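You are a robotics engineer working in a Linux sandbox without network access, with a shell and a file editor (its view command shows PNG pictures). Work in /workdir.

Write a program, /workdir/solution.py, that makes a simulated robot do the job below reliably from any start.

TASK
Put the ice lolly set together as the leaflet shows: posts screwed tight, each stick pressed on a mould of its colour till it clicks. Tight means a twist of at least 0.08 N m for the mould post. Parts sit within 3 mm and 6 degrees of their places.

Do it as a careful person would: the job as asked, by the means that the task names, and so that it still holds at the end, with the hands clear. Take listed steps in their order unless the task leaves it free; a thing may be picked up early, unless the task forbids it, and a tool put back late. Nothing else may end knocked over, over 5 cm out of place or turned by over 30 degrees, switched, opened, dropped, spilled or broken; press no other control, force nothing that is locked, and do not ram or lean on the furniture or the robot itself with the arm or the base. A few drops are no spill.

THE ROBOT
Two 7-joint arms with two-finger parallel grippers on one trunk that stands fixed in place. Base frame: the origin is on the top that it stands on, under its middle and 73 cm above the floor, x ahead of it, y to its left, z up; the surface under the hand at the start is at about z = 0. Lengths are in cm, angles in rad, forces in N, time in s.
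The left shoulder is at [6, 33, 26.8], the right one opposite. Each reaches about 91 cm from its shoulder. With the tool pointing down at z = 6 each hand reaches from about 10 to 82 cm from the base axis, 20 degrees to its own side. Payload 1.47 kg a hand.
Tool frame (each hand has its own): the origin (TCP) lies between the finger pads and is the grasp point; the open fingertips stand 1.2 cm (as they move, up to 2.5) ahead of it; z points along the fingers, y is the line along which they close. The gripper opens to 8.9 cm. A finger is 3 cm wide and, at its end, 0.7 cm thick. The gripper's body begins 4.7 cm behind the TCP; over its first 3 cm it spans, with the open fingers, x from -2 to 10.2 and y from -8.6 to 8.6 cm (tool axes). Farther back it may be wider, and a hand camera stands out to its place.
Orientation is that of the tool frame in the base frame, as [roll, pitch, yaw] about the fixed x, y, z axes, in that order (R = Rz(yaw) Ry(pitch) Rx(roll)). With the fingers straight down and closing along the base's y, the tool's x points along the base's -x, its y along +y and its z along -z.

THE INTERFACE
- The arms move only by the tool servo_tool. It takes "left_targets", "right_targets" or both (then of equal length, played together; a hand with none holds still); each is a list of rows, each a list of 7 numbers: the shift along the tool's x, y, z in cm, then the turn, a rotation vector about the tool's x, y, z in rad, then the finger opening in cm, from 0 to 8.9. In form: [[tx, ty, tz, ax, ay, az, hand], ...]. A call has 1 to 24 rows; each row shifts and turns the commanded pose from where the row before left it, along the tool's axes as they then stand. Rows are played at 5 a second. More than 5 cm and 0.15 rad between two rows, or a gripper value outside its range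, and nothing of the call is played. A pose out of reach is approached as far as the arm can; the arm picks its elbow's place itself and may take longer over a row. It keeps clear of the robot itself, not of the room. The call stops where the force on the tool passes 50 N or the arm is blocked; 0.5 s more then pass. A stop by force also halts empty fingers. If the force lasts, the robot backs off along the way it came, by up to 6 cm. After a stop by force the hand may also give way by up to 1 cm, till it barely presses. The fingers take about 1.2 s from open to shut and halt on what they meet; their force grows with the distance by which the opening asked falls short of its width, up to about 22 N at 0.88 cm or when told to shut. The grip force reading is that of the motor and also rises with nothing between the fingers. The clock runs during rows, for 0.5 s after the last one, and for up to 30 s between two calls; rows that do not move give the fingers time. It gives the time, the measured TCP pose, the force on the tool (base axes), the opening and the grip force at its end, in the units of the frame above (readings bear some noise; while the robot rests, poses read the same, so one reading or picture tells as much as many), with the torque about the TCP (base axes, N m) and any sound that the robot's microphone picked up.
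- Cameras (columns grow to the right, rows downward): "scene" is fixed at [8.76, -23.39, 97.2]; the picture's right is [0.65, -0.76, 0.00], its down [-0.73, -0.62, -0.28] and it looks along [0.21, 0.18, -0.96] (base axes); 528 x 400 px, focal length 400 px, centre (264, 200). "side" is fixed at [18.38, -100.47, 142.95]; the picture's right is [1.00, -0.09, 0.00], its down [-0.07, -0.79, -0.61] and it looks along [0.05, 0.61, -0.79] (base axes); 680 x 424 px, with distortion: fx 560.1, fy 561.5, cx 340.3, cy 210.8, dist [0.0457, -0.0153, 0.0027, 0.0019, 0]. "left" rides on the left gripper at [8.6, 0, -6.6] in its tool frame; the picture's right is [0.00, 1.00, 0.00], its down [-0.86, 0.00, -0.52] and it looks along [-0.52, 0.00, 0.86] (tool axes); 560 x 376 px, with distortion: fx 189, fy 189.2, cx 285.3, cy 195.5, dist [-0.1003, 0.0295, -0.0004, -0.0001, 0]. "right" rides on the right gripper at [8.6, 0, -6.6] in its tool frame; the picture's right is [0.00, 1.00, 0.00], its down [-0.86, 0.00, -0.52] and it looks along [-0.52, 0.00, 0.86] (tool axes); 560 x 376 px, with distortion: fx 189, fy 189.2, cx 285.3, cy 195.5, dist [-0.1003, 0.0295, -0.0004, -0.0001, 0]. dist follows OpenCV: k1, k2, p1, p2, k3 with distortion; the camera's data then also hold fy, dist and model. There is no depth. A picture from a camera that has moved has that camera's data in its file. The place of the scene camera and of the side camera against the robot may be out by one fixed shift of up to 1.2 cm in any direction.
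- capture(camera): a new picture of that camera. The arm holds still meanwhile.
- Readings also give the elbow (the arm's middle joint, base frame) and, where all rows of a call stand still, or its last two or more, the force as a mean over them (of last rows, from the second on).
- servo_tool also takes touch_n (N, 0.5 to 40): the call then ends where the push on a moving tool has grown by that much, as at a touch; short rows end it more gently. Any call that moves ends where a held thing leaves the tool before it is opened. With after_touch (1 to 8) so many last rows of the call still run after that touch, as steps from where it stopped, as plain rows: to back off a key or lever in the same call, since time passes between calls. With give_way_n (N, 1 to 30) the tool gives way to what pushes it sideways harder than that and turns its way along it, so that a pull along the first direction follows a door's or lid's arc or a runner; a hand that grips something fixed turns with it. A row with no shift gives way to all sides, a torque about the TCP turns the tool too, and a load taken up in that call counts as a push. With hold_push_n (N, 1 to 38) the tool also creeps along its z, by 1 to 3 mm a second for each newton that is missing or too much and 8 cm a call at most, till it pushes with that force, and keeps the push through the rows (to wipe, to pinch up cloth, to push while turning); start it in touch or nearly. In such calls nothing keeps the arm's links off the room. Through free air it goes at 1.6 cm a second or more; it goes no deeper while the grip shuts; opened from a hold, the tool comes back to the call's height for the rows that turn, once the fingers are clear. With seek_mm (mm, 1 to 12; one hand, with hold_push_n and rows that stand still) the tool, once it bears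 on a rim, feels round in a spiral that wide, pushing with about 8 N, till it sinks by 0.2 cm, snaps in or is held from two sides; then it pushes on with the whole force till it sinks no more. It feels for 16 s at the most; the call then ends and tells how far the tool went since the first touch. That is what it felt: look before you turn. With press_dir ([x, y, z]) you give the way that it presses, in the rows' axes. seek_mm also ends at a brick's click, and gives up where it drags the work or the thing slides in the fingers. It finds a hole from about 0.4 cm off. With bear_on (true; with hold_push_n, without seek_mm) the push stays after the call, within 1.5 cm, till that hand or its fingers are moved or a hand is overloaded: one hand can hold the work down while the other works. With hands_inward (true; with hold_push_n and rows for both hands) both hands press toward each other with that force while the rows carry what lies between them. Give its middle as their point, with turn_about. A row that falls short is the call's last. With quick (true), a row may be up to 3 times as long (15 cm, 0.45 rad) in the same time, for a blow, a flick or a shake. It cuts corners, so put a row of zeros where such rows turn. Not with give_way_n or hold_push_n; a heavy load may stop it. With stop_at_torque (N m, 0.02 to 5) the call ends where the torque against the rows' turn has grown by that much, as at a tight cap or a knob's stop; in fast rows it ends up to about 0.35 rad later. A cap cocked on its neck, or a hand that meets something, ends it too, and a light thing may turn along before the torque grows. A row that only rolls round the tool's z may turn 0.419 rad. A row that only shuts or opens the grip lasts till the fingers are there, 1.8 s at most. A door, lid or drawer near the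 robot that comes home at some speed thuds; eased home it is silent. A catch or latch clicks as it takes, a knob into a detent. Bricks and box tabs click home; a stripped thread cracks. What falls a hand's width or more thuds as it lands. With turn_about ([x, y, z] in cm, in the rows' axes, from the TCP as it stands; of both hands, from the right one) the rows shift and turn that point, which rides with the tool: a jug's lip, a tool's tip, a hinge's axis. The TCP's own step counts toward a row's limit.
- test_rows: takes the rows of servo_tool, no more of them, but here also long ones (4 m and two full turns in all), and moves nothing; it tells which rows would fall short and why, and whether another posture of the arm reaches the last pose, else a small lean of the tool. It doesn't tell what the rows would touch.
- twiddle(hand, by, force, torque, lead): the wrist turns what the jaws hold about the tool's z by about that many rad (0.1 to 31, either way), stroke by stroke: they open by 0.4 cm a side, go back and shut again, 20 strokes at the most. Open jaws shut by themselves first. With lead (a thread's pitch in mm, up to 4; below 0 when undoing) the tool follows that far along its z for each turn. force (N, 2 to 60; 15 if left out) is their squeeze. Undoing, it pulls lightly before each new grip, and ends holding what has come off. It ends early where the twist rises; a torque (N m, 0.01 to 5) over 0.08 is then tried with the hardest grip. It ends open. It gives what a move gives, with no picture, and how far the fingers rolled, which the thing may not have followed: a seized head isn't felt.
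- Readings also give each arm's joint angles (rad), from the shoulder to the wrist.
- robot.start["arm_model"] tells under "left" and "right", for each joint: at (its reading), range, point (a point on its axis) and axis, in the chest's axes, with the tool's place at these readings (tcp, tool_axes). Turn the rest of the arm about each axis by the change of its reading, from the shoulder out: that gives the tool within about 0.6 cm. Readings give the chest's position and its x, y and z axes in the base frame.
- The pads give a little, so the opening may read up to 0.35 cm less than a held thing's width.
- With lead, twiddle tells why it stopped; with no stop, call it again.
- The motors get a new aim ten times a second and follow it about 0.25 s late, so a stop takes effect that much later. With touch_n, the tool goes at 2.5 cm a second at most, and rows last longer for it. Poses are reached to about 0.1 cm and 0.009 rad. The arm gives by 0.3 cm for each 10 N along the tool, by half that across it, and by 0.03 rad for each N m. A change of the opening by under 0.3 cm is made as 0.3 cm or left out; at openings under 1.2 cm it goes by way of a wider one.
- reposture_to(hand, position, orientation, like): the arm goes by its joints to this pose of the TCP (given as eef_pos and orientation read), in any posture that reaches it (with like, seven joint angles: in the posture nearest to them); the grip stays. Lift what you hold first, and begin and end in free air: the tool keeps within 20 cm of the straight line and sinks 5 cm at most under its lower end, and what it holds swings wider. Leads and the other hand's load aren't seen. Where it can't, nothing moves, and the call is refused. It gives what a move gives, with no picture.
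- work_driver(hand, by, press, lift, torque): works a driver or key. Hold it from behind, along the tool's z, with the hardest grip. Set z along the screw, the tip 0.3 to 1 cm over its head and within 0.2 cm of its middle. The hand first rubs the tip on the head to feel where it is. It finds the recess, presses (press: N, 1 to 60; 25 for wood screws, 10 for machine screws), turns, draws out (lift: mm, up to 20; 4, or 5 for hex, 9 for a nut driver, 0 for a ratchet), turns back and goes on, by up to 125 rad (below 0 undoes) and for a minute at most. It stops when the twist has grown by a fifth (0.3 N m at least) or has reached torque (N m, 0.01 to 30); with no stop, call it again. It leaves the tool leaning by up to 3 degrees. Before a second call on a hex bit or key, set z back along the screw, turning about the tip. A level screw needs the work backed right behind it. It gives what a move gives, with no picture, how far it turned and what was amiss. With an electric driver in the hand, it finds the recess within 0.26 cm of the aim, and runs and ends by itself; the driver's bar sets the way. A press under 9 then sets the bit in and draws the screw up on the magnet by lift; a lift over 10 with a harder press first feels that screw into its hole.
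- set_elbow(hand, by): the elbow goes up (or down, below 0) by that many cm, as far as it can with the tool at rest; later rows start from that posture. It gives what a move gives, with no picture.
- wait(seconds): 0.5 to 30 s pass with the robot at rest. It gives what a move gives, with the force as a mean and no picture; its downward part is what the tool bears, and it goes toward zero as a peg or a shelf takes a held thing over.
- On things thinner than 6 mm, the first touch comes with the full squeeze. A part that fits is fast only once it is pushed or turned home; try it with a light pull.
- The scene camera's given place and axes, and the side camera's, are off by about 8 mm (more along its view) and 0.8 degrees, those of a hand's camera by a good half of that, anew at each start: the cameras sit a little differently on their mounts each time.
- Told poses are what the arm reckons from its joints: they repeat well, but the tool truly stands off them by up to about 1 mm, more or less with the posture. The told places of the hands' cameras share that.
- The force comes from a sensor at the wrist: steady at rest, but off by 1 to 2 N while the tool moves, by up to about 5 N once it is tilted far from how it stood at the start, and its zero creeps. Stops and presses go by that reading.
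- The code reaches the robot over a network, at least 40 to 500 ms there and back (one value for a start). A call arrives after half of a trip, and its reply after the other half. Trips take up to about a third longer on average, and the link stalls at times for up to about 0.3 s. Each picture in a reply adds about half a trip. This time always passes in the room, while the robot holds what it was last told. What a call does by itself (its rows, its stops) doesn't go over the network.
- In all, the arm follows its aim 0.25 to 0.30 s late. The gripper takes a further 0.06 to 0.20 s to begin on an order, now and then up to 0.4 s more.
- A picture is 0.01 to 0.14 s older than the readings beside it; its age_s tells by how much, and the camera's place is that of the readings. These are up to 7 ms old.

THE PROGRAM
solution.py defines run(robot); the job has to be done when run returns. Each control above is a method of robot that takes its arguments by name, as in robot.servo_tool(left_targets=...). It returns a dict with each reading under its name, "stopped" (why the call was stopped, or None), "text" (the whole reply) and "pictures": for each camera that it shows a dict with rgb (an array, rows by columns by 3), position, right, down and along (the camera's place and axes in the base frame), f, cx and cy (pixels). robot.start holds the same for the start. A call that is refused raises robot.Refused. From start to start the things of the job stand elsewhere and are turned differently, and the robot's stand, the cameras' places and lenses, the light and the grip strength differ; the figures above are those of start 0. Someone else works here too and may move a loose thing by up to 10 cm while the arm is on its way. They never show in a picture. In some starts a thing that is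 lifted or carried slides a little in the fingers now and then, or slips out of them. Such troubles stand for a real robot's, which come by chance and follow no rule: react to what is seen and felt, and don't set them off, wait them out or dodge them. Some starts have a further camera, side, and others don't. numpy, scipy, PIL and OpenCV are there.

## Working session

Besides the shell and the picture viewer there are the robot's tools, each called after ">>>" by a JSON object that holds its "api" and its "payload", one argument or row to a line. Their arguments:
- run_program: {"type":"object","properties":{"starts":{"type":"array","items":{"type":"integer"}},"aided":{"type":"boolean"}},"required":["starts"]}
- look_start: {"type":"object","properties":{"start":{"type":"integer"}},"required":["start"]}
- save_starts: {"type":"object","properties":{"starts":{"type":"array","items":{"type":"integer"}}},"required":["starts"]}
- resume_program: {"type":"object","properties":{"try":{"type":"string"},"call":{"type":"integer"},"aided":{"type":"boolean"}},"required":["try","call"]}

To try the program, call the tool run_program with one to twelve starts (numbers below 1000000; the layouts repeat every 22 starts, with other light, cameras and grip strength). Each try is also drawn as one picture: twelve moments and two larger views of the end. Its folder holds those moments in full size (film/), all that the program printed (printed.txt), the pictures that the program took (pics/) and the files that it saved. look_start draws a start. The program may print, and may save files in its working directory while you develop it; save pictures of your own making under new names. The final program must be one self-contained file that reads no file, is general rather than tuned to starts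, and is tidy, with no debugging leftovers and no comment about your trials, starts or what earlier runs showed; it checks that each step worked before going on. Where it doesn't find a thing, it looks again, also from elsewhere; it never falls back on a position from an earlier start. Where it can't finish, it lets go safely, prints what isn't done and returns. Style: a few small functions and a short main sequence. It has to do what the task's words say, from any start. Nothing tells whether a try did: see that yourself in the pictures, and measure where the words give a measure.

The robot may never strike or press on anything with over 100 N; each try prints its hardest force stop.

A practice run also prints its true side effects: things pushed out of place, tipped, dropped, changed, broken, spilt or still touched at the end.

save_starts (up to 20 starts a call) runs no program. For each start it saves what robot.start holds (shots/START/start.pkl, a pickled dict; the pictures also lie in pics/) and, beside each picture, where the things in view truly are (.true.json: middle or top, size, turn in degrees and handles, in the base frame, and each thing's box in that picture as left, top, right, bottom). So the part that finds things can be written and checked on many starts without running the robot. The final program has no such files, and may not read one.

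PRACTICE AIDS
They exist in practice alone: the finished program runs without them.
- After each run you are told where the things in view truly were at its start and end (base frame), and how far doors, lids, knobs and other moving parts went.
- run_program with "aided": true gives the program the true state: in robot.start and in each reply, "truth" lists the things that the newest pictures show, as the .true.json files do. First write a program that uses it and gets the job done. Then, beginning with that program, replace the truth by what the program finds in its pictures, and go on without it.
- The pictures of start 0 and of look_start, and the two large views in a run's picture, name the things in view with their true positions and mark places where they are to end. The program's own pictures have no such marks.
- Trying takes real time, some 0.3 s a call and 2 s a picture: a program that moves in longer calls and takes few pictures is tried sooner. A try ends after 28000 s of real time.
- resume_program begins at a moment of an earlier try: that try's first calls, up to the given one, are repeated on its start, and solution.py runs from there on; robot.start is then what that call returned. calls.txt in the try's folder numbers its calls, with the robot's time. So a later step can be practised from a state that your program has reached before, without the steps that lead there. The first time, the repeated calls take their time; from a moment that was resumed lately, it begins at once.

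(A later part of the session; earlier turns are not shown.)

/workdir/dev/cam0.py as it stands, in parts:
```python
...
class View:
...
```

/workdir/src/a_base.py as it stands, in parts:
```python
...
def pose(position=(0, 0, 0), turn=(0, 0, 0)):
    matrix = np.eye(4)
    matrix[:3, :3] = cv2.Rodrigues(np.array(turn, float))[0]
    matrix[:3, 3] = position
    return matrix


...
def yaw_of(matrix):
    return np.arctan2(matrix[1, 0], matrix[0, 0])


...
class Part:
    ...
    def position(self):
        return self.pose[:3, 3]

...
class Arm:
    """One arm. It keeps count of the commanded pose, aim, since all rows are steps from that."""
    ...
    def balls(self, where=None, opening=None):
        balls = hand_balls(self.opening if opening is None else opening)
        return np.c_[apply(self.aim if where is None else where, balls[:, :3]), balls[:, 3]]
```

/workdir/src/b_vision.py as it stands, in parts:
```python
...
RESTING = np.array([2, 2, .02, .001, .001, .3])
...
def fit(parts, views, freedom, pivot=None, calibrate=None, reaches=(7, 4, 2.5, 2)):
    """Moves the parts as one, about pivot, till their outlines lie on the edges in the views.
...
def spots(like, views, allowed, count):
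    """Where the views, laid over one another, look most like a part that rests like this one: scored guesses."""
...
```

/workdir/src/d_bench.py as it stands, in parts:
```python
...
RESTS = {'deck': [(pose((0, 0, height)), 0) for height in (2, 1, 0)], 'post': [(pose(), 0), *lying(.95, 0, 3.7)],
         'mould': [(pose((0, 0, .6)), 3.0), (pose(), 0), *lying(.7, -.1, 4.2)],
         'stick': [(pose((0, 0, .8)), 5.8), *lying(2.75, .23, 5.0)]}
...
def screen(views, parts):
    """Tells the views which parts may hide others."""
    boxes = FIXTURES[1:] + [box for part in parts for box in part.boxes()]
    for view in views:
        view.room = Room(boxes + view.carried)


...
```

View /workdir/dev/ends_082.png

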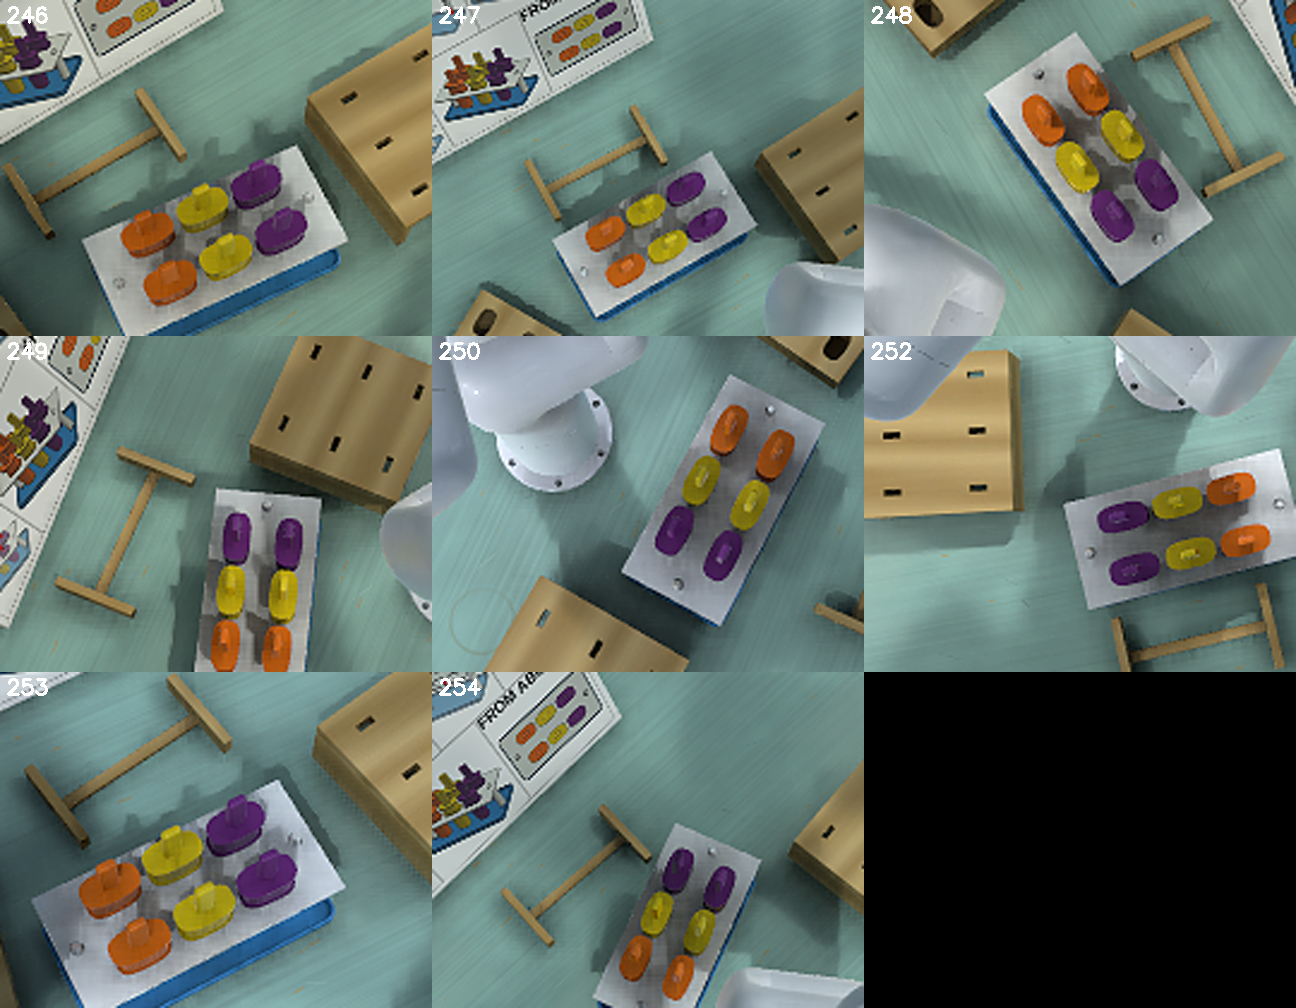

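```bash
cd /workdir && for d in runs/082_start246 runs/082_start249; do echo "== $d"; grep -n wait $d/calls.txt | cut -d: -f2 | tr '\n' ';'; echo; n=$(grep wait $d/calls.txt | sed -n 3p | cut -d' ' -f1); sed -n "$((n-16)),$((n+22))p" $d/calls.txt | tr '\n' ';'; echo; ls $d/pics | grep png | tr '\n' ' '; echo; done
```

```text
== runs/082_start246
1 1.7 s wait;4 10.9 s wait;25 56.4 s wait;31 69.6 s wait;456 819.5 s wait;459 828.6 s wait;473 859.9 s wait;479 871.9 s wait;
9 24.3 s servo_tool;10 24.7 s capture;11 30.6 s servo_tool;12 32.7 s reposture_to;13 34.8 s servo_tool;14 35.2 s capture;15 38.0 s servo_tool;16 38.4 s capture;17 42.0 s servo_tool;18 42.4 s capture;19 46.1 s servo_tool;20 46.5 s capture;21 50.2 s servo_tool;22 50.6 s capture;23 53.8 s servo_tool;24 54.2 s capture;25 56.4 s wait;26 57.6 s servo_tool;27 58.7 s servo_tool;28 60.2 s servo_tool;29 65.4 s servo_tool;30 67.7 s reposture_to;31 69.6 s wait;32 74.1 s servo_tool;33 74.5 s capture;34 76.7 s servo_tool;35 77.1 s capture;36 80.4 s servo_tool;37 80.8 s capture;38 84.3 s servo_tool;39 84.9 s capture;40 87.0 s servo_tool;41 87.4 s capture;42 89.9 s servo_tool;43 90.3 s capture;44 95.7 s servo_tool;45 97.8 s servo_tool;46 98.2 s capture;47 100.4 s servo_tool;
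000_left.png 000_right.png 000_scene.png 000_side.png 011_left.png 013_left.png 018_right.png 021_right.png 023_right.png 026_right.png 028_right.png 031_right.png 043_left.png 045_left.png 048_left.png 050_left.png 053_left.png 055_left.png 059_right.png 061_right.png 064_right.png 067_right.png 069_right.png 071_right.png 074_right.png 077_right.png 079_right.png 082_right.png 087_left.png 089_left.png 092_left.png 094_left.png 101_left.png 114_left.png 161_left.png 169_right.png 180_right.png 227_right.png 234_right.png 240_right.png 242_right.png 249_right.png 257_left.png 265_left.png 271_left.png 278_left.png 285_left.png 292_left.png 298_left.png 304_left.png 311_left.png 317_left.png 324_left.png 331_left.png 337_left.png 344_left.png 351_left.png 357_left.png 364_left.png 371_left.png 383_right.png 391_right.png 398_right.png 404_right.png 412_right.png 419_right.png 425_right.png 433_right.png 440_right.png 446_right.png 453_right.png 460_right.png 466_right.png 472_right.png 480_right.png 486_right.png 493_right.png 495_right.png 503_right.png 505_right.png 516_right.png 518_right.png 521_right.png 523_right.png 
== runs/082_start249
1 1.8 s wait;3 5.8 s wait;174 337.4 s wait;180 349.5 s wait;467 852.1 s wait;473 865.1 s wait;489 903.0 s wait;494 913.0 s wait;
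158 317.3 s servo_tool;159 318.4 s servo_tool;160 320.0 s servo_tool;161 321.5 s servo_tool;162 321.9 s capture;163 322.6 s test_rows;164 323.0 s test_rows;165 323.4 s test_rows;166 323.8 s test_rows;167 326.0 s servo_tool;168 326.4 s capture;169 328.2 s servo_tool;170 330.9 s servo_tool;171 332.4 s servo_tool;172 333.8 s servo_tool;173 335.5 s servo_tool;174 337.4 s wait;175 338.5 s servo_tool;176 340.2 s servo_tool;177 341.8 s servo_tool;178 345.6 s servo_tool;179 347.6 s reposture_to;180 349.5 s wait;181 353.3 s servo_tool;182 353.7 s capture;183 355.9 s servo_tool;184 356.2 s capture;185 359.0 s servo_tool;186 359.5 s capture;187 362.2 s servo_tool;188 362.6 s capture;189 364.9 s servo_tool;190 365.3 s capture;191 368.0 s servo_tool;192 368.4 s capture;193 373.7 s servo_tool;194 375.9 s servo_tool;195 376.3 s capture;196 378.5 s servo_tool;
000_left.png 000_right.png 000_scene.png 000_side.png 011_left.png 013_left.png 019_right.png 021_right.png 024_right.png 026_right.png 029_right.png 031_right.png 037_left.png 040_left.png 042_left.png 045_left.png 058_right.png 065_right.png 077_right.png 128_right.png 135_right.png 147_right.png 195_right.png 202_right.png 217_left.png 219_left.png 222_left.png 224_left.png 226_left.png 228_left.png 231_right.png 234_right.png 236_right.png 238_right.png 240_right.png 242_right.png 250_right.png 256_right.png 258_right.png 265_right.png 271_right.png 278_right.png 285_right.png 291_right.png 299_right.png 305_right.png 311_right.png 319_right.png 325_right.png 331_right.png 339_right.png 345_right.png 351_right.png 359_right.png 365_right.png 371_right.png 379_right.png 385_right.png 400_right.png 406_right.png 414_right.png 420_right.png 426_right.png 433_right.png 441_right.png 447_right.png 454_right.png 461_right.png 468_right.png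 475_right.png 483_right.png 490_right.png 497_right.png 503_right.png 510_right.png 517_right.png 534_right.png 536_right.png 538_right.png 540_right.png 
```

```bash
cd /workdir && python - <<'EOF'
import cv2, numpy as np
rows=[]
for d,fs in (('082_start246',['023_right','026_right','028_right']),('082_start246',['031_right','074_right','082_right']),('082_start249',['202_right','238_right','250_right'])):
    t=[]
    for f in fs:
        im=cv2.resize(cv2.imread(f'runs/{d}/pics/{f}.png'),(466,313)); cv2.putText(im,d[-3:]+' '+f,(6,20),0,.6,(0,0,255),2); t.append(im)
    rows.append(np.hstack(t))
cv2.imwrite('dev/mishaps.png',np.vstack(rows))
EOF
```

```text
(no output)
```

View /workdir/dev/mishaps.png

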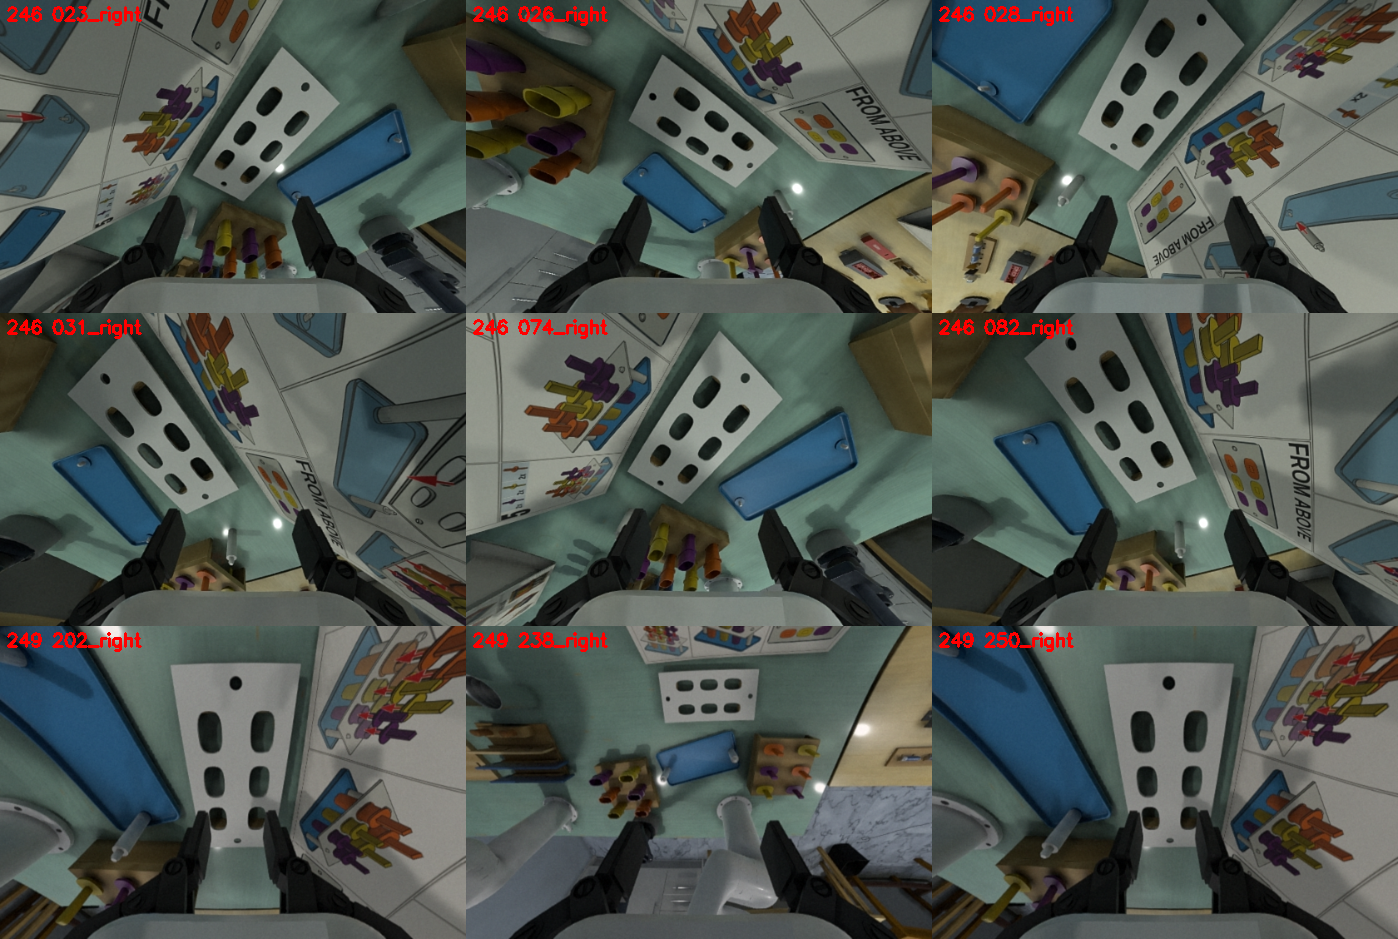

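```bash
cd /workdir && cat runs/082_start246/pics/011_left.json | head -c 900; echo; cat > dev/firstguess.py <<'EOF'
import sys,glob,json,numpy as np,cv2
sys.path.insert(0,'/workdir'); from solution import *
np.set_printoptions(precision=1, suppress=True, linewidth=170)
class A:
    load=None; opening=8.9; balls=Arm.balls
CAM=pose((8.6,0,-6.6)); CAM[:3,:3]=np.transpose([[0,1,0],[-.857,0,-.515],[-.515,0,.857]])
def load(d):
    arms={'left':A(),'right':A()}; views=[]
    for f in sorted(glob.glob(d+'/pics/[0-9]*_*.png')):
        if '/000_' in f: continue
        j=json.load(open(f[:-4]+'.json')); j=j.get('camera',j) if isinstance(j.get('camera'),dict) else j
        pic=dict(j,rgb=cv2.imread(f)[...,::-1].copy()); arm=arms[f.split('_')[-1][:-4]]; arm.mount=np.zeros(6)
        eye=pose(pic['position']); eye[:3,:3]=np.transpose([pic['right'],pic['down'],pic['along']])
        views.append(View(arm,pic,arm.balls(eye@inv(CAM),8.9)[:-2]))
        if len(views)==4:break
    screen(views,[])
    for arm in arms.values(): arm.white=np.full(3,1.6*np.median([np.median(v.rgb[:200]) for v in views if v.arm is arm]),np.float32)
    return arms,views
if __name__=='__main__':
  for d in sys.argv[1:]:
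    arms,views=load(d); by={a:[v for v in views if v.arm is a] for a in arms.values()}; print(d,[a.white[0] for a in arms.values()])
    for s,g in spots(Part('deck','white',*RESTS['deck'][0]),views,True,5):
        p0,y0=g.position[:2].copy(),np.degrees(yaw_of(g.pose)); out=[]
        for own in by.values():
            q=fit([g],own,RESTING); out.append(f'q {q:.2f} at {g.position[:2]} {np.degrees(yaw_of(g.pose)):.0f}')
        print('  %.2f'%s,p0,'%.0f'%y0,*out,sep=' | ')
EOF
python dev/firstguess.py runs/082_start246 runs/082_start247; for f in 023 026 028 031 074 077 079 082; do python -c "
import json;j=json.load(open('runs/082_start246/pics/${f}_right.json'));print('$f',j['position'])"; done
```

```text
{"position": [41.64, 22.03, 44.46], "right": [0.0011, -1.0, -0.0041], "down": [-0.8552, -0.0031, 0.5182], "along": [-0.5182, 0.0029, -0.8552], "f": 189.0, "cx": 285.3, "cy": 195.5, "fy": 189.2, "dist": [-0.1003, 0.0295, -0.0004, -0.0001, 0], "model": "radial", "age_s": 0.028}
runs/082_start246 [np.float32(132.94104), np.float32(143.54564)]
  0.49 | [ -7. -84.] | 90 | q 0.07 at [ -8.1 -82.8] 84 | q 0.09 at [ -7.4 -81.6] 84
  0.48 | [ -1.5 -90. ] | 0 | q 0.02 at [ -1.6 -87.3] -3 | q 0.05 at [ -1. -87.] 4
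  0.47 | [18.5 59.5] | 0 | q 0.02 at [18.5 61. ] 1 | q 0.00 at [18.5 61. ] 1
  0.42 | [ 43.5 -65. ] | 0 | q 0.03 at [ 42.5 -65.1] 6 | q 0.02 at [ 41.4 -65.1] 11
  0.41 | [48.5 -1. ] | 85 | q 0.23 at [48.5 -0.5] 86 | q 0.10 at [47.9 -1.6] 86
runs/082_start247 [np.float32(142.70035), np.float32(156.30724)]
  0.70 | [ 41. -20.] | 90 | q 0.87 at [ 41.5 -20.1] 89 | q 0.82 at [ 41.1 -20. ] 89
  0.50 | [ 43.5 -23. ] | 0 | q 0.08 at [ 43.5 -22.3] -2 | q 0.12 at [ 44.6 -22.1] -3
  0.50 | [ 43.5 -29.5] | 0 | q 0.12 at [ 43.7 -29.9] 3 | q 0.04 at [ 44.2 -29.7] -5
  0.48 | [ -1. -90.] | 0 | q 0.06 at [ -0.5 -88.8] 10 | q 0.03 at [ -2.1 -89.7] 14
  0.47 | [ 49. -20.] | 90 | q 0.06 at [ 49.9 -20.3] 88 | q 0.18 at [ 50.3 -20.2] 89
023 [50.78, -6.8, 23.54]
026 [49.7, 4.13, 25.51]
028 [44.11, 2.1, 23.45]
031 [55.47, -0.6, 21.51]
074 [45.84, -6.67, 23.38]
077 [44.06, 4.31, 25.46]
079 [38.69, 1.8, 23.45]
082 [50.31, 0.07, 21.42]
```

```bash
cd /workdir; md5sum solution.py old/solution_081.py; wc -l solution.py; ls; ls src dev
```

```text
44b43c5742f18c1ac771b38150d26d8b  solution.py
44b43c5742f18c1ac771b38150d26d8b  old/solution_081.py
1299 solution.py
__pycache__
dev
old
pics
runs
shots
solution.py
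src
start0
v
dev:
basepath.py
build.sh
cam0.py
data.py
droplab.py
drops.sh
e1.py
e10.py
e11.py
e12.py
e13.py
e2.py
e3.py
e4.py
e5.py
e6.py
e7.py
e8.py
e9.py
ends.py
ends.txt
ends2.txt
ends3.txt
ends_073.png
ends_077.png
ends_081.png
ends_082.png
extra.py
fake.py
firstguess.py
kin0.py
lib0.py
measure.py
mishaps.png
mont.py
offs.py
p_drag.py
p_lift.py
play.txt
probe_post.py
probe_press.py
resume.sh
s1.py
s10.py
s11.py
s12.py
s13.py
s14.py
s15.py
s16.py
s17.py
s2.py
s3.py
s4.py
s5.py
s6.py
s7.py
s8.py
s9.py
shim.py
show.py
showp.py
spread.py
strokes.txt
sum.sh
surv.py
t1.py
t2.py
t3.py
t4.py
t5.py
t6.py
t7.py
tab.py
twist.txt
v1.py
v2.py
v3.py
v4.py
v5.py
v6.py
v7.py
v8.py
v9.py
vis.py
w1.py
w10.py
w11.py
w2.py
w3.py
w4.py
w5.py
w6.py
w7.py
w8.py
w9.py
watch.py
yaws.py
yaws2.py
yaws3.py

src:
a_base.py
b_vision.py
c_plan.py
d_bench.py
e_job.py
```

```bash
cd /workdir; cat src/d_bench.py; cat dev/firstguess.py; cat dev/build.sh
```

```text
# ------------------------------------------------------------------------------------ finding the parts

def lying(height, tilt, half_length):
    """The rests of a part on its side, its top to either end."""
    rest = pose((0, half_length, height), (np.pi / 2 + tilt, 0, 0))
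    return [(rest, 0), (upright((0, 0, 0), np.pi) @ rest, 0)]


# The ways in which a loose part may rest, each with the top of the rack that it then stands in.
RESTS = {'deck': [(pose((0, 0, height)), 0) for height in (2, 1, 0)], 'post': [(pose(), 0), *lying(.95, 0, 3.7)],
         'mould': [(pose((0, 0, .6)), 3.0), (pose(), 0), *lying(.7, -.1, 4.2)],
         'stick': [(pose((0, 0, .8)), 5.8), *lying(2.75, .23, 5.0)]}
# How a part that is let go of at its seat may stick there, seen from the seat.
CAUGHT = {'post': [pose((0, 0, .4)), *(upright((0, 0, .6), yaw) @ pose(turn=(.4, 0, 0)) for yaw in range(6))],
          'deck': [pose()], 'mould': [pose()], 'stick': [pose((0, 0, height)) for height in (0, 1.1, 2.2, 3.3)]}
SEEN = 0.3      # the least match of a part that is really there


def grade(parts, views, freedom, **options):
    """Fits the parts, and tells how surely they are there: a wrong guess is faint along a part of its outline."""
    quality = fit(parts, views, freedom, **options)
    return quality + 2 * match(parts, views, 0.5) if quality > SEEN else -np.inf


def screen(views, parts):
    """Tells the views which parts may hide others."""
    boxes = FIXTURES[1:] + [box for part in parts for box in part.boxes()]
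    for view in views:
        view.room = Room(boxes + view.carried)


class Bench:
    """What is known of the table, and how the arms get about over it."""

    def __init__(self, robot):
        self.robot = robot
        self.arms = self.left, self.right = Arm(robot, 'left'), Arm(robot, 'right')
        self.base, self.deck = Part('base', 'blue'), Part('deck', 'white')
        coloured = [Part(kind, colour) for kind in ('mould', 'stick') for colour, _, _ in SLOTS]
        self.parts = [self.base, self.deck, *coloured, Part('post', 'grey'), Part('post', 'grey')]
        self.centre, self.leaflet_foot, self.furniture, self.neighbour = None, None, [], []
        self.sights = []            # the views of the set since it was last touched
        self.pending = None         # the part last taken up and the seat that it was meant for
        self.surveyed = self.steadying = False

    def other(self, arm):
        return self.right if arm is self.left else self.left

    @property
    def deck_astray(self):
        return bool(self.pending) and self.pending[0] is self.deck and not self.deck.placed

    def built(self):
        return [part for part in self.parts if part.placed]

    def loose(self, kind):
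        return [part for part in self.parts if part.kind == kind and not part.placed]

    def seats(self, part):
        """The part's free places, turned in each way that it may sit there, in the base's frame."""
        places = {'post': [(STUD_X, 0), (-STUD_X, 0)], 'deck': [(0, 0)]}.get(part.kind)
        places = places or [(x, y) for colour, x, y in SLOTS if colour == part.colour]
        taken = [apply(inv(self.base.pose), p.position)[:2] for p in self.built() if p.kind == part.kind]
        turns = 6 if part.kind == 'post' else 2
        return [upright((*place, SEAT_HEIGHTS[part.kind]), 2 * np.pi * turn / turns)
                for place in places if all(norm(other - place) > 2 for other in taken) for turn in range(turns)]

    def found(self):
        return [part for part in self.parts if part.pose is not None]

    def obstacles(self, arm, without=(), own_column=True):
        other = self.other(arm)
        boxes = FIXTURES + self.furniture + self.neighbour
        boxes += [box for part in self.found() if part not in without for box in part.boxes()]
        boxes.append(Box(pose(other.shoulder * [1, 1, .5]), (0, 0, 16), 4.8))
        if self.leaflet_foot is not None:
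            boxes.append(Box(pose(self.leaflet_foot, (0, 0.66, 0)) @ pose((5, 0, 17)), (5, 24, 17)))
        if own_column:
            boxes.append(Box(pose(arm.shoulder * [1, 1, .5]), (0, 0, 16), 7))
        if self.steadying and arm is self.right:
            boxes += [Box(pose(ball[:3]), (0, 0, 0), ball[3] - 0.3) for ball in other.balls()]
        return boxes

    def room(self, arm, *without, own_column=True):
        return Room(self.obstacles(arm, without, own_column))

    def clearings(self, part):
        """The emptiest spots of the table."""
        room, spots = Room(self.obstacles(self.right, [part])[1:]), []
        cells = [self.centre * [1, 1, 0] + (x, y, 0) for x in range(-24, 7, 2) for y in range(-26, 27, 2)]
        cells = [cell for cell in cells if all(norm((cell - arm.shoulder)[:2]) > 25 for arm in self.arms)]
        for gap, *cell in sorted(np.c_[room.gaps(np.array(cells)), cells].tolist(), reverse=True):
            if gap > 4.5 and all(norm(np.subtract(cell, spot)) > 7 for spot in spots):
                spots.append(cell)
        return spots[:4]

    def travel(self, arm, goal):
        """Goes up, across and down to the goal, as low as leaves room for the hand and its load."""
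        room, tried = self.room(arm, arm.load, own_column=False), []
        cargo = np.zeros((0, 3)) if arm.load is None else apply(arm.held, np.vstack(PIECES[arm.load.kind]))
        for height in np.arange(min(arm.aim[2, 3], goal[2, 3], 39), 40, 1.5):
            ends = [raised(end, max(0, height - end[2, 3])) for end in (arm.aim, goal)]
            way = arm.route(ends, 2.5)[len(arm.route(ends[:1], 2.5)) - 1:]
            gap = min(room.gap(np.vstack([arm.balls(p), np.c_[apply(p, cargo), np.zeros(len(cargo))]])) for p in way)
            tried.append((min(gap, 0.9) - 0.005 * height, ends))
            if gap > 0.9:
                break
        stops = [arm.aim, *max(tried, key=lambda entry: entry[0])[1], goal]
        arm.move(*[b for a, b in zip(stops, stops[1:]) if not np.allclose(a, b)] or [goal])

    def park(self, arm):
        try:
            if not arm.parked:
                self.travel(arm, arm.parking())
        except Trouble:         # a folded arm cannot rise on the spot, but can on its way out
            arm.move(arm.parking())
        if abs(arm.joints[2]) > 0.3:
            arm.settle(arm.parking())

    def make_way(self, arm):
        if not self.steadying:
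            self.park(self.other(arm))

    def look(self, arm, where=None):
        if where is not None:
            self.travel(arm, where)
        if arm.load:
            arm.load.pose = arm.pose @ arm.held
        hands = arm.balls(arm.pose, min(arm.width, 8.9))[:-2]
        if self.steadying:
            hands = np.vstack([hands, self.other(arm).balls()])
        view = View(arm, self.robot.capture(camera=arm.side)['pictures'][arm.side], hands)
        screen([view], self.found())
        return view

    def survey(self):
        """Looks the table over and finds all parts; from the second time on, it looks from more places."""
        views, stations = [], [(33, 38), (23, 30), (42, 30)] if self.surveyed else [(33, 38)]
        self.surveyed = True
        for arm, ys in ((self.left, (22, 2)), (self.right, (-48, -22))):
            self.make_way(arm)
            arm.opening = 8.9
            views += [self.look(arm, tool_pose((x, y, z), 0)) for y in ys for x, z in stations]
        if self.centre is None:
            views += self.calibrate(views)
        self.find_all(views)

    def calibrate(self, views):
        """Finds the deck, and learns each camera's mount and colour cast from close views of it."""
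        for arm in self.arms:
            arm.mount = np.zeros(6)
            arm.white[:] = 1.6 * np.median([np.median(view.rgb[:200]) for view in views if view.arm is arm])
        deck, close = self.deck, []
        by_arm = {arm: [view for view in views if view.arm is arm] for arm in self.arms}
        guesses = [guess for _, guess in spots(Part('deck', 'white', *RESTS['deck'][0]), views, True, 5)]
        deck.pose = max(guesses, key=lambda guess: sum(fit([guess], own, RESTING) for own in by_arm.values())).pose
        self.furniture = [Box(deck.pose @ pose((x, 0, -1)), (1, 5, 1)) for x in (-7.8, 7.8)]        # the deck's rest
        self.furniture.append(Box(deck.pose @ pose((0, 0, -1.7)), (7.8, .6, .3)))
        self.leaflet_foot = deck.position * [1, 1, 0] + [7.5, 0, 0]
        for arm in self.arms[::-1]:
            self.make_way(arm)
            fit([deck], by_arm[arm], RESTING)
            own = [self.look(arm, where) for where in self.round_deck(arm)]
            if fit([deck], own, RESTING * [1, 1, .1, 1, 1, 1], calibrate=arm, reaches=(14, 9, 6, 3, 2, 2)) < 0.45:
                raise Trouble('the deck is not found')
            line = apply(deck.pose, [(x, 0, 0.4) for x in np.linspace(-8, 8, 30)])
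            arm.white = np.median(np.vstack([sample(view.rgb, view.project(line)[None])[0] for view in own]), 0)
            close += own
        self.centre = deck.position
        return close

    def round_deck(self, arm):
        azimuth = arm.polar(self.deck.pose @ DOWNWARD)[1]
        for roll, side, height in ((-1.6, 0, 15), (0, 4, 17), (1.6, 0, 15), (0.4, -6, 13)):
            spot = apply(upright(self.deck.position, azimuth + roll), (-3, side, height))
            radius, *rest = arm.polar(tool_pose(spot, azimuth + roll))
            yield arm.from_polar(min(radius, 66), *rest)

    def find_all(self, views):
        if self.deck_astray:        # it may hide the base
            screen(views, [])
            self.find([self.deck], views, [])
        known = self.find_set(views)
        for _, group in itertools.groupby([part for part in self.parts if not part.placed], str):
            group = list(group)
            screen(views, known)
            self.find(group, views, known)
            known += group
        for kind in ('mould', 'stick'):
            self.note_rack([part for part in self.loose(kind) if part.rack])
        for part in self.parts:     # the leaflet leans behind the deck, and behind whatever has rolled up to it
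            if not part.stands:
                self.leaflet_foot[0] = np.clip(part.points()[:, 0].max() + 2, self.leaflet_foot[0], self.centre[0] + 13)
        if not self.neighbour:      # someone else's things stand to the left of the moulds
            edge = max(part.position[1] for part in self.loose('mould')) + 14
            self.neighbour = [Box(pose((40, edge + 30, 10)), (40, 30, 10))]
        self.sights = []

    def vacant(self, known, depth):
        """The cells of the grid that are in front of the leaflet and not taken by a known part."""
        allowed = (abs(GRID[..., 1] - self.centre[1]) < 50) & (GRID[..., 0] < self.centre[0] + depth)
        allowed &= norm(abs(GRID - [6, 0]) - [0, 33], axis=2) > 8.5         # the feet of the arms
        for part in known:
            if part is not self.base:
                local = (GRID - part.middle[:2]) @ part.pose[:2, :2] if part is self.deck else GRID - part.middle[:2]
                allowed &= (abs(local) > ((12, 6) if part is self.deck else 2.2)).any(2)
        return allowed

    def guesses(self, group, views, known):
        """Where these like parts may be: as before, or anywhere; after a mishap also on their side or in a seat."""
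        kind, colour = group[0].kind, group[0].colour
        yield from ((0.6, Part(kind, colour, part.pose, part.rack)) for part in group if part.pose is not None)
        for rest in RESTS[kind] if self.pending else RESTS[kind][:1]:
            like = Part(kind, colour, *rest)
            allowed = self.vacant(known, 5 if like.stands and kind != 'post' else 10)
            for score, guess in spots(like, views, allowed, 10 if self.pending else 4):
                in_tray = (abs(apply(inv(self.base.pose), guess.middle)[:2]) < (11, 5.3)).all()
                yield score, Part(kind, colour, raised(guess.pose, 0.4 * in_tray), guess.rack)
        if self.pending and self.pending[0] in group:
            yield from ((0.6, Part(kind, colour, self.base.pose @ self.pending[1] @ rest)) for rest in CAUGHT[kind])

    def find(self, group, views, known):
        ranked, askew = [], self.deck_astray and self.deck in group
        for score, guess in self.guesses(group, views, known):
            freedom = LOOSE if askew or not guess.stands else RESTING
            score += grade([guess], nearest(views, guess), freedom, reaches=(9, 5, 3, 2) if askew else (5, 3, 2))
            ranked += [(score, guess)] if score > -np.inf else []
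        for part in group:
            if not ranked:
                raise Trouble(f'a {part} is not found')
            best = max(ranked, key=lambda entry: entry[0])[1]
            part.pose, part.rack = best.pose, best.rack
            ranked = [entry for entry in ranked if norm((entry[1].middle - best.middle)[:2]) > 3.5]

    def note_rack(self, parts):
        """Parts in one rack are turned alike; the rack round each of them is in the way from now on."""
        yaw = np.angle(sum(np.exp(2j * yaw_of(part.pose)) for part in parts)) / 2
        for part in parts:
            part.pose = upright(part.position, yaw)
            self.furniture.append(Box(upright((*part.position[:2], part.rack / 2), yaw), (3.4, 2.4, part.rack / 2)))

    def find_set(self, views):
        """Finds what is built so far, which may have been moved as a whole, and returns its parts."""
        built, top = self.built(), self.deck if self.deck.placed else self.base
        rest = pose((0, 0, SEAT_HEIGHTS['deck'] if self.deck.placed else 0))
        facing, ranked = np.pi / 2 if top.pose is None else yaw_of(top.pose), []

        def put(where):
            for part in built:
                part.pose = part.pose if part is top else where @ inv(top.pose) @ part.pose
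            top.pose = where
            screen(views, built + [self.deck])

        guesses = [guess.pose for _, guess in spots(Part(top.kind, top.colour, rest), views, self.vacant([], 6.5), 3)]
        for guess in [top.pose] * (top.pose is not None) + guesses:
            put(upright(guess[:3, 3], facing + wrap(2 * (yaw_of(guess) - facing)) / 2))
            ranked.append((grade(built, nearest(views, top) or views, RESTING), top.pose))
        score, where = max(ranked, key=lambda entry: entry[0])
        put(where)
        if score == -np.inf:
            raise Trouble(f'the {top} is not found')
        return built

    def track(self, view):
        """Follows what is built so far in a new view, in doubt also from higher up. Tells whether it stayed put."""
        built, before = self.built(), self.base.pose
        fit(built, [view], RESTING, reaches=(12, 7, 4, 2.5, 2))
        if match(built, [view], 1 / 3) < (0.07 if self.deck.placed else 0.25):
            self.find_set([view, self.look(view.arm, raised(view.arm.aim, 14))])
        screen([view], self.found())
        stayed = drift(before, self.base.pose) < 0.7
        self.sights = [view] + (self.sights[:2] if stayed else [])
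        fit(built, self.sights, RESTING, reaches=(3, 2))
        return stayed
import sys,glob,json,numpy as np,cv2
sys.path.insert(0,'/workdir'); from solution import *
np.set_printoptions(precision=1, suppress=True, linewidth=170)
class A:
    load=None; opening=8.9; balls=Arm.balls
CAM=pose((8.6,0,-6.6)); CAM[:3,:3]=np.transpose([[0,1,0],[-.857,0,-.515],[-.515,0,.857]])
def load(d):
    arms={'left':A(),'right':A()}; views=[]
    for f in sorted(glob.glob(d+'/pics/[0-9]*_*.png')):
        if '/000_' in f: continue
        j=json.load(open(f[:-4]+'.json')); j=j.get('camera',j) if isinstance(j.get('camera'),dict) else j
        pic=dict(j,rgb=cv2.imread(f)[...,::-1].copy()); arm=arms[f.split('_')[-1][:-4]]; arm.mount=np.zeros(6)
        eye=pose(pic['position']); eye[:3,:3]=np.transpose([pic['right'],pic['down'],pic['along']])
        views.append(View(arm,pic,arm.balls(eye@inv(CAM),8.9)[:-2]))
        if len(views)==4:break
    screen(views,[])
    for arm in arms.values(): arm.white=np.full(3,1.6*np.median([np.median(v.rgb[:200]) for v in views if v.arm is arm]),np.float32)
    return arms,views
if __name__=='__main__':
  for d in sys.argv[1:]:
    arms,views=load(d); by={a:[v for v in views if v.arm is a] for a in arms.values()}; print(d,[a.white[0] for a in arms.values()])
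    for s,g in spots(Part('deck','white',*RESTS['deck'][0]),views,True,5):
        p0,y0=g.position[:2].copy(),np.degrees(yaw_of(g.pose)); out=[]
        for own in by.values():
            q=fit([g],own,RESTING); out.append(f'q {q:.2f} at {g.position[:2]} {np.degrees(yaw_of(g.pose)):.0f}')
        print('  %.2f'%s,p0,'%.0f'%y0,*out,sep=' | ')
#!/bin/bash
# usage: build.sh [extra files appended after the program]
cd /workdir; cat src/a_base.py src/b_vision.py src/c_plan.py src/d_bench.py src/e_job.py "$@" > solution.py; python -m py_compile solution.py && wc -l solution.py
```

```bash
cd /workdir; cat src/b_vision.py; python dev/firstguess.py runs/082_start246 runs/082_start247; ls runs/082_start246/pics | head -20
```

```text
# ------------------------------------------------------------------------------------ seeing

GRID = np.stack(np.meshgrid(np.arange(-12, 70, 0.5), np.arange(-95, 65, 0.5), indexing='ij'), -1)
SPHERE = np.array([p / norm(p) for p in itertools.product((-1, 0, 1), repeat=3) if any(p)])
# How far a fit may shift and turn a part (x, y, z, roll, pitch, yaw).
RESTING = np.array([2, 2, .02, .001, .001, .3])
ROUND = np.array([2, 2, .02, .001, .001, .001])
LOOSE = np.array([1, 1, .4, .1, .1, .3])


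def ramp(value, low, high):
    return np.clip((value - low) / (high - low), 0, 1)


def likeness(rgb, colour):
    """How much each pixel looks like the colour, from 0 to 1; in rgb the deck's white is 1."""
    red, green, blue = rgb.transpose(2, 0, 1)
    total = red + green + blue + 0.1
    rosy, warm = (red - green) / total, ((red + green) / 2 - blue) / total
    if colour == 'white':
        return 1.5 * np.minimum(rgb.min(2), 1.1)
    if colour == 'grey':
        return ramp(np.hypot(rosy, warm), 0.08, 0.03) * ramp(green - red, 0.09, 0.035) * ramp(total, 0.7, 1.1)
    if colour == 'blue':
        return ramp(-warm, 0.03, 0.13) * ramp(rosy, 0.02, -0.02)
    if colour == 'orange':
        return ramp(rosy - 0.55 * warm, 0, 0.08) * ramp(warm - 0.1 * rosy, 0, 0.06)
    if colour == 'yellow':
        return ramp(warm - 2.2 * rosy, 0, 0.14) * ramp(warm, 0.03, 0.13)
    return ramp(rosy, 0.01, 0.09) * ramp(0.8 * rosy - warm, -0.02, 0.08)


def sample(image, pixels):
    columns, rows = pixels.astype(np.float32).transpose(2, 0, 1)
    return cv2.remap(image, columns, rows, cv2.INTER_LINEAR)


class View:
    """A picture from a hand's camera. The arm keeps what is learnt of that camera's mount and colour cast."""

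    def __init__(self, arm, picture, hands):
        axes = Rotation.from_matrix(np.transpose([picture['right'], picture['down'], picture['along']]))
        self.arm, self.picture, self.room, self.carried = arm, picture, None, arm.load.boxes() if arm.load else []
        self.told = pose(picture['position'], axes.as_rotvec())
        self.rgb, self.maps = cv2.GaussianBlur(picture['rgb'].astype(np.float32), (0, 0), 0.7), {}
        self.light = np.log(self.rgb.sum(2) + 30)
        self.clear = np.zeros_like(self.light)
        self.clear[4:-4, 4:-4] = 1
        for ball in hands:
            surface = ball[:3] + (ball[3] + 0.15) * SPHERE
            surface = surface[apply(inv(self.eye), surface)[:, 2] > 0.5]
            if len(surface) > 13:
                cv2.fillConvexPoly(self.clear, cv2.convexHull(self.project(surface).astype(np.int32)), 0)

    @property
    def eye(self):
        return self.told @ pose(self.arm.mount[:3], self.arm.mount[3:])

    def project(self, points):
        local, lens = apply(inv(self.eye), points), self.picture
        x, y = np.clip(local[:, :2] / np.maximum(local[:, 2:], 0.01), -3, 3).T
        (k1, k2, p1, p2, k3), r2 = lens['dist'], x * x + y * y
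        gain = 1 + r2 * (k1 + r2 * (k2 + r2 * k3)) + 2 * (p1 * y + p2 * x)
        bent = np.c_[x * gain + p2 * r2, y * gain + p1 * r2]
        return bent * (lens['f'], lens['fy']) + (lens['cx'] - 0.5, lens['cy'] - 0.5)

    def map(self, colour):
        key = (colour, *self.arm.white)
        if key not in self.maps:
            self.maps[key] = likeness(self.rgb / self.arm.white, colour).astype(np.float32)
        return self.maps[key]

    def fall(self, colour, inner, outer):
        """How much more the inner pixels look like the colour than the outer ones."""
        fall = sample(self.map(colour), inner) - sample(self.map(colour), outer)
        if colour == 'grey':            # in glare a post differs from the table in brightness alone
            fall += np.minimum(2 * abs(sample(self.light, inner) - sample(self.light, outer)), 0.5)
        return fall

    def shows(self, pixels):
        return sample(self.clear, pixels[None])[0] > 0.99

    def outline(self, part):
        """The visible points of the part's outline (in its own frame), their pixels and outward normals."""
        points, ahead, signs, owners, sides = [], [], [], [], []
        for index, (corners, sign) in enumerate(OUTLINES[part.kind]):
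            pixels = self.project(apply(part.pose, corners))
            loop = cv2.convexHull(pixels.astype(np.float32), returnPoints=False)[:, 0]
            loop = np.r_[loop, loop[0]]
            steps = np.diff(pixels[loop], axis=0)
            length = np.r_[0, np.cumsum(norm(steps, axis=1))]
            marks = np.linspace(0, length[-1], int(np.clip(length[-1] / 2.5, 8, 250)), endpoint=False)
            for store, at in ((points, marks), (ahead, marks + 0.2)):
                store.append(np.transpose([np.interp(at, length, axis) for axis in corners[loop].T]))
            signs, owners = signs + [sign] * len(marks), owners + [index] * len(marks)
            sides.append((pixels[loop[:-1]], steps[:, ::-1] * [1, -1] / (norm(steps, axis=1)[:, None] + 1e-9)))
        points = np.vstack(points)
        world = apply(part.pose, points)
        pixels = self.project(world)
        along = self.project(apply(part.pose, np.vstack(ahead))) - pixels
        normals = along[:, ::-1] * [1, -1] * (signs / (norm(along, axis=1) + 1e-9))[:, None]
        keep = self.shows(pixels) & self.shows(pixels + 2 * normals) & (norm(along, axis=1) > 0)
        keep &= (world[:, 2] > part.rack) | (part.rack == 0)
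        if part.kind == 'deck':         # edges whose wall is in view are unsharp
            keep &= ((self.project(world - 0.4 * part.pose[:3, 2]) - pixels) * normals).sum(1) < 0.4
        else:
            for index, (starts, outward) in enumerate(sides):
                keep &= np.equal(owners, index) | ((pixels @ outward.T - (starts * outward).sum(1)).max(1) > 0.5)
        keep[keep] = ~self.room.hides(self.eye[:3, 3], world[keep], part)
        return points[keep], pixels[keep], normals[keep]

    def edges(self, part, reach):
        """Outline points, their normals, and the pixels up to reach away where the part's colour ends."""
        points, pixels, normals = self.outline(part)
        if not len(points):
            return points, normals, pixels
        steps, outward = np.arange(-reach - 0.5, reach + 0.6, 0.5), normals[:, None]
        line = pixels[:, None] + steps[:, None] * outward
        fall = sum(self.fall(part.colour, line - by * outward, line + by * outward) for by in (0.5, 1))
        best = np.argmax((fall * np.exp(-0.35 * (steps / reach) ** 2))[:, 1:-1], axis=1) + 1
        before, peak, after = (fall[np.arange(len(fall)), best + k] for k in (-1, 0, 1))
        offset = steps[best] + np.clip(0.25 * (before - after) / np.minimum(before + after - 2 * peak, -1e-6), -.5, .5)
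        found = peak > 0.15
        return points[found], normals[found], (pixels + offset[:, None] * normals)[found]


def match(parts, views, share=1.0):
    """How sharply the parts' colours end along their outlines, or the faintest share of them: near 0 if not there."""
    falls = [np.zeros(15)]
    for view, part in itertools.product(views, parts):
        _, pixels, normals = view.outline(part)
        if len(pixels):
            falls.append(view.fall(part.colour, pixels[None] - 1.8 * normals, pixels[None] + 1.8 * normals)[0])
    falls = np.sort(np.concatenate(falls))
    return falls[:int(share * len(falls))].mean()


def fit(parts, views, freedom, pivot=None, calibrate=None, reaches=(7, 4, 2.5, 2)):
    """Moves the parts as one, about pivot, till their outlines lie on the edges in the views.

    With calibrate (an arm), that arm's camera mount is fitted too. It returns the match."""
    pivot = pose(parts[0].middle) if pivot is None else pivot
    starts, mount = [inv(pivot) @ part.pose for part in parts], None if calibrate is None else calibrate.mount
    spread = np.r_[freedom, 0.5, [] if calibrate is None else [1, 1, 1, .015, .015, .015]]

    def misses(state, found):
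        for part, start in zip(parts, starts):
            part.pose = pivot @ pose(state[:3], state[3:6]) @ start
        if calibrate is not None:
            calibrate.mount = mount + state[7:]
        return np.concatenate([[]] + [((view.project(apply(part.pose, points)) - pixels) * normals).sum(1) + state[6]
                                      for view, part, points, normals, pixels in found if len(points)])

    state = np.zeros(len(spread))
    for reach in reaches:
        found = [(view, part, *view.edges(part, reach)) for view in views for part in parts]
        miss = misses(state, found)
        slope = np.transpose([misses(state + 1e-4 * nudge, found) - miss for nudge in np.eye(len(state))]) / 1e-4
        step = np.zeros(len(state))
        for scale in reach / np.array([1, 2, 3, 4, 4]):
            weighted = slope.T / (1 + ((miss + slope @ step) / scale) ** 2) ** 2
            step = -np.linalg.solve(weighted @ slope + np.diag(spread ** -2), weighted @ miss + state * spread ** -2)
        state = state + step
        misses(state, found)
    return match(parts, views)


@functools.cache
def probes(kind):
    """Points just inside a part, and points just outside it."""
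    inside, outside = [], [[(x + dx, y, 0.4) for _, x, y in SLOTS for dx in (-1, 0, 1)]] if kind == 'deck' else []
    for piece in SHAPES[kind]:
        low, high = np.array(piece[0]), np.array(piece[-1])
        for level in np.linspace(high, low, int((high[0] - low[0]) / 1.5) + 1):
            for store, by in ((inside, -min(0.7, level[2])), (outside, 1.1)):
                corners = ring(level[0], *(level[1:3] + by), max(level[3] + by, 0), 2)
                store += [corners + share * (np.roll(corners, 1, axis=0) - corners)
                          for share in np.arange(0, 1, 4 / max(4, 2 * level[1]))]
    return np.vstack(inside), np.vstack(outside)


def spots(like, views, allowed, count):
    """Where the views, laid over one another, look most like a part that rests like this one: scored guesses."""
    margin = 28

    @functools.cache
    def layer(height):
        points = np.c_[GRID.reshape(-1, 2), np.full(GRID.size // 2, height)]
        total, weight = 0, 0.3
        for view in views:
            pixels = view.project(points).reshape(GRID.shape)
            seen = sample(view.clear, pixels)
            total, weight = total + seen * sample(view.map(like.colour), pixels), weight + seen
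        return np.pad(total / weight, margin)

    turns = np.arange(0, np.pi, np.pi / 36) if like.kind in ('base', 'deck') else np.arange(0, np.pi, np.pi / 12)
    poses = [upright((0, 0, 0), turn) @ like.pose for turn in turns]
    scores = np.zeros((len(poses), *GRID.shape[:2]), np.float32)
    for score, where in zip(scores, poses):
        for points, sign in zip(probes(like.kind), (1, -1)):
            points = apply(where, points)
            points = points[points[:, 2] >= like.rack + 0.2 * (like.rack > 0)]
            for x, y, z in np.round(points * [2, 2, 1] + [margin, margin, 0]).astype(int):
                score += layer(z)[x:x + score.shape[0], y:y + score.shape[1]] * (sign / len(points))
    best = np.where(allowed, scores.max(0), -1)
    for _ in range(count):
        cell = np.unravel_index(best.argmax(), best.shape)
        where = pose((*GRID[cell], 0)) @ poses[scores[:, cell[0], cell[1]].argmax()]
        yield best[cell], Part(like.kind, like.colour, where, like.rack)
        best[norm(GRID - GRID[cell], axis=2) < 3] = -1


def nearest(views, part, count=5):
    """The closest views that have the part in them."""
    showing = [view for view in views if view.shows(view.project(part.middle[None]))[0]]
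    return sorted(showing, key=lambda view: norm(view.eye[:3, 3] - part.middle))[:count]
runs/082_start246 [np.float32(132.94104), np.float32(143.54564)]
  0.49 | [ -7. -84.] | 90 | q 0.07 at [ -8.1 -82.8] 84 | q 0.09 at [ -7.4 -81.6] 84
  0.48 | [ -1.5 -90. ] | 0 | q 0.02 at [ -1.6 -87.3] -3 | q 0.05 at [ -1. -87.] 4
  0.47 | [18.5 59.5] | 0 | q 0.02 at [18.5 61. ] 1 | q 0.00 at [18.5 61. ] 1
  0.42 | [ 43.5 -65. ] | 0 | q 0.03 at [ 42.5 -65.1] 6 | q 0.02 at [ 41.4 -65.1] 11
  0.41 | [48.5 -1. ] | 85 | q 0.23 at [48.5 -0.5] 86 | q 0.10 at [47.9 -1.6] 86
runs/082_start247 [np.float32(142.70035), np.float32(156.30724)]
  0.70 | [ 41. -20.] | 90 | q 0.87 at [ 41.5 -20.1] 89 | q 0.82 at [ 41.1 -20. ] 89
  0.50 | [ 43.5 -23. ] | 0 | q 0.08 at [ 43.5 -22.3] -2 | q 0.12 at [ 44.6 -22.1] -3
  0.50 | [ 43.5 -29.5] | 0 | q 0.12 at [ 43.7 -29.9] 3 | q 0.04 at [ 44.2 -29.7] -5
  0.48 | [ -1. -90.] | 0 | q 0.06 at [ -0.5 -88.8] 10 | q 0.03 at [ -2.1 -89.7] 14
  0.47 | [ 49. -20.] | 90 | q 0.06 at [ 49.9 -20.3] 88 | q 0.18 at [ 50.3 -20.2] 89
000_left.json
000_left.png
000_right.json
000_right.png
000_scene.json
000_scene.png
000_side.json
000_side.png
011_left.json
011_left.png
013_left.json
013_left.png
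018_right.json
018_right.png
021_right.json
021_right.png
023_right.json
023_right.png
026_right.json
026_right.png
```

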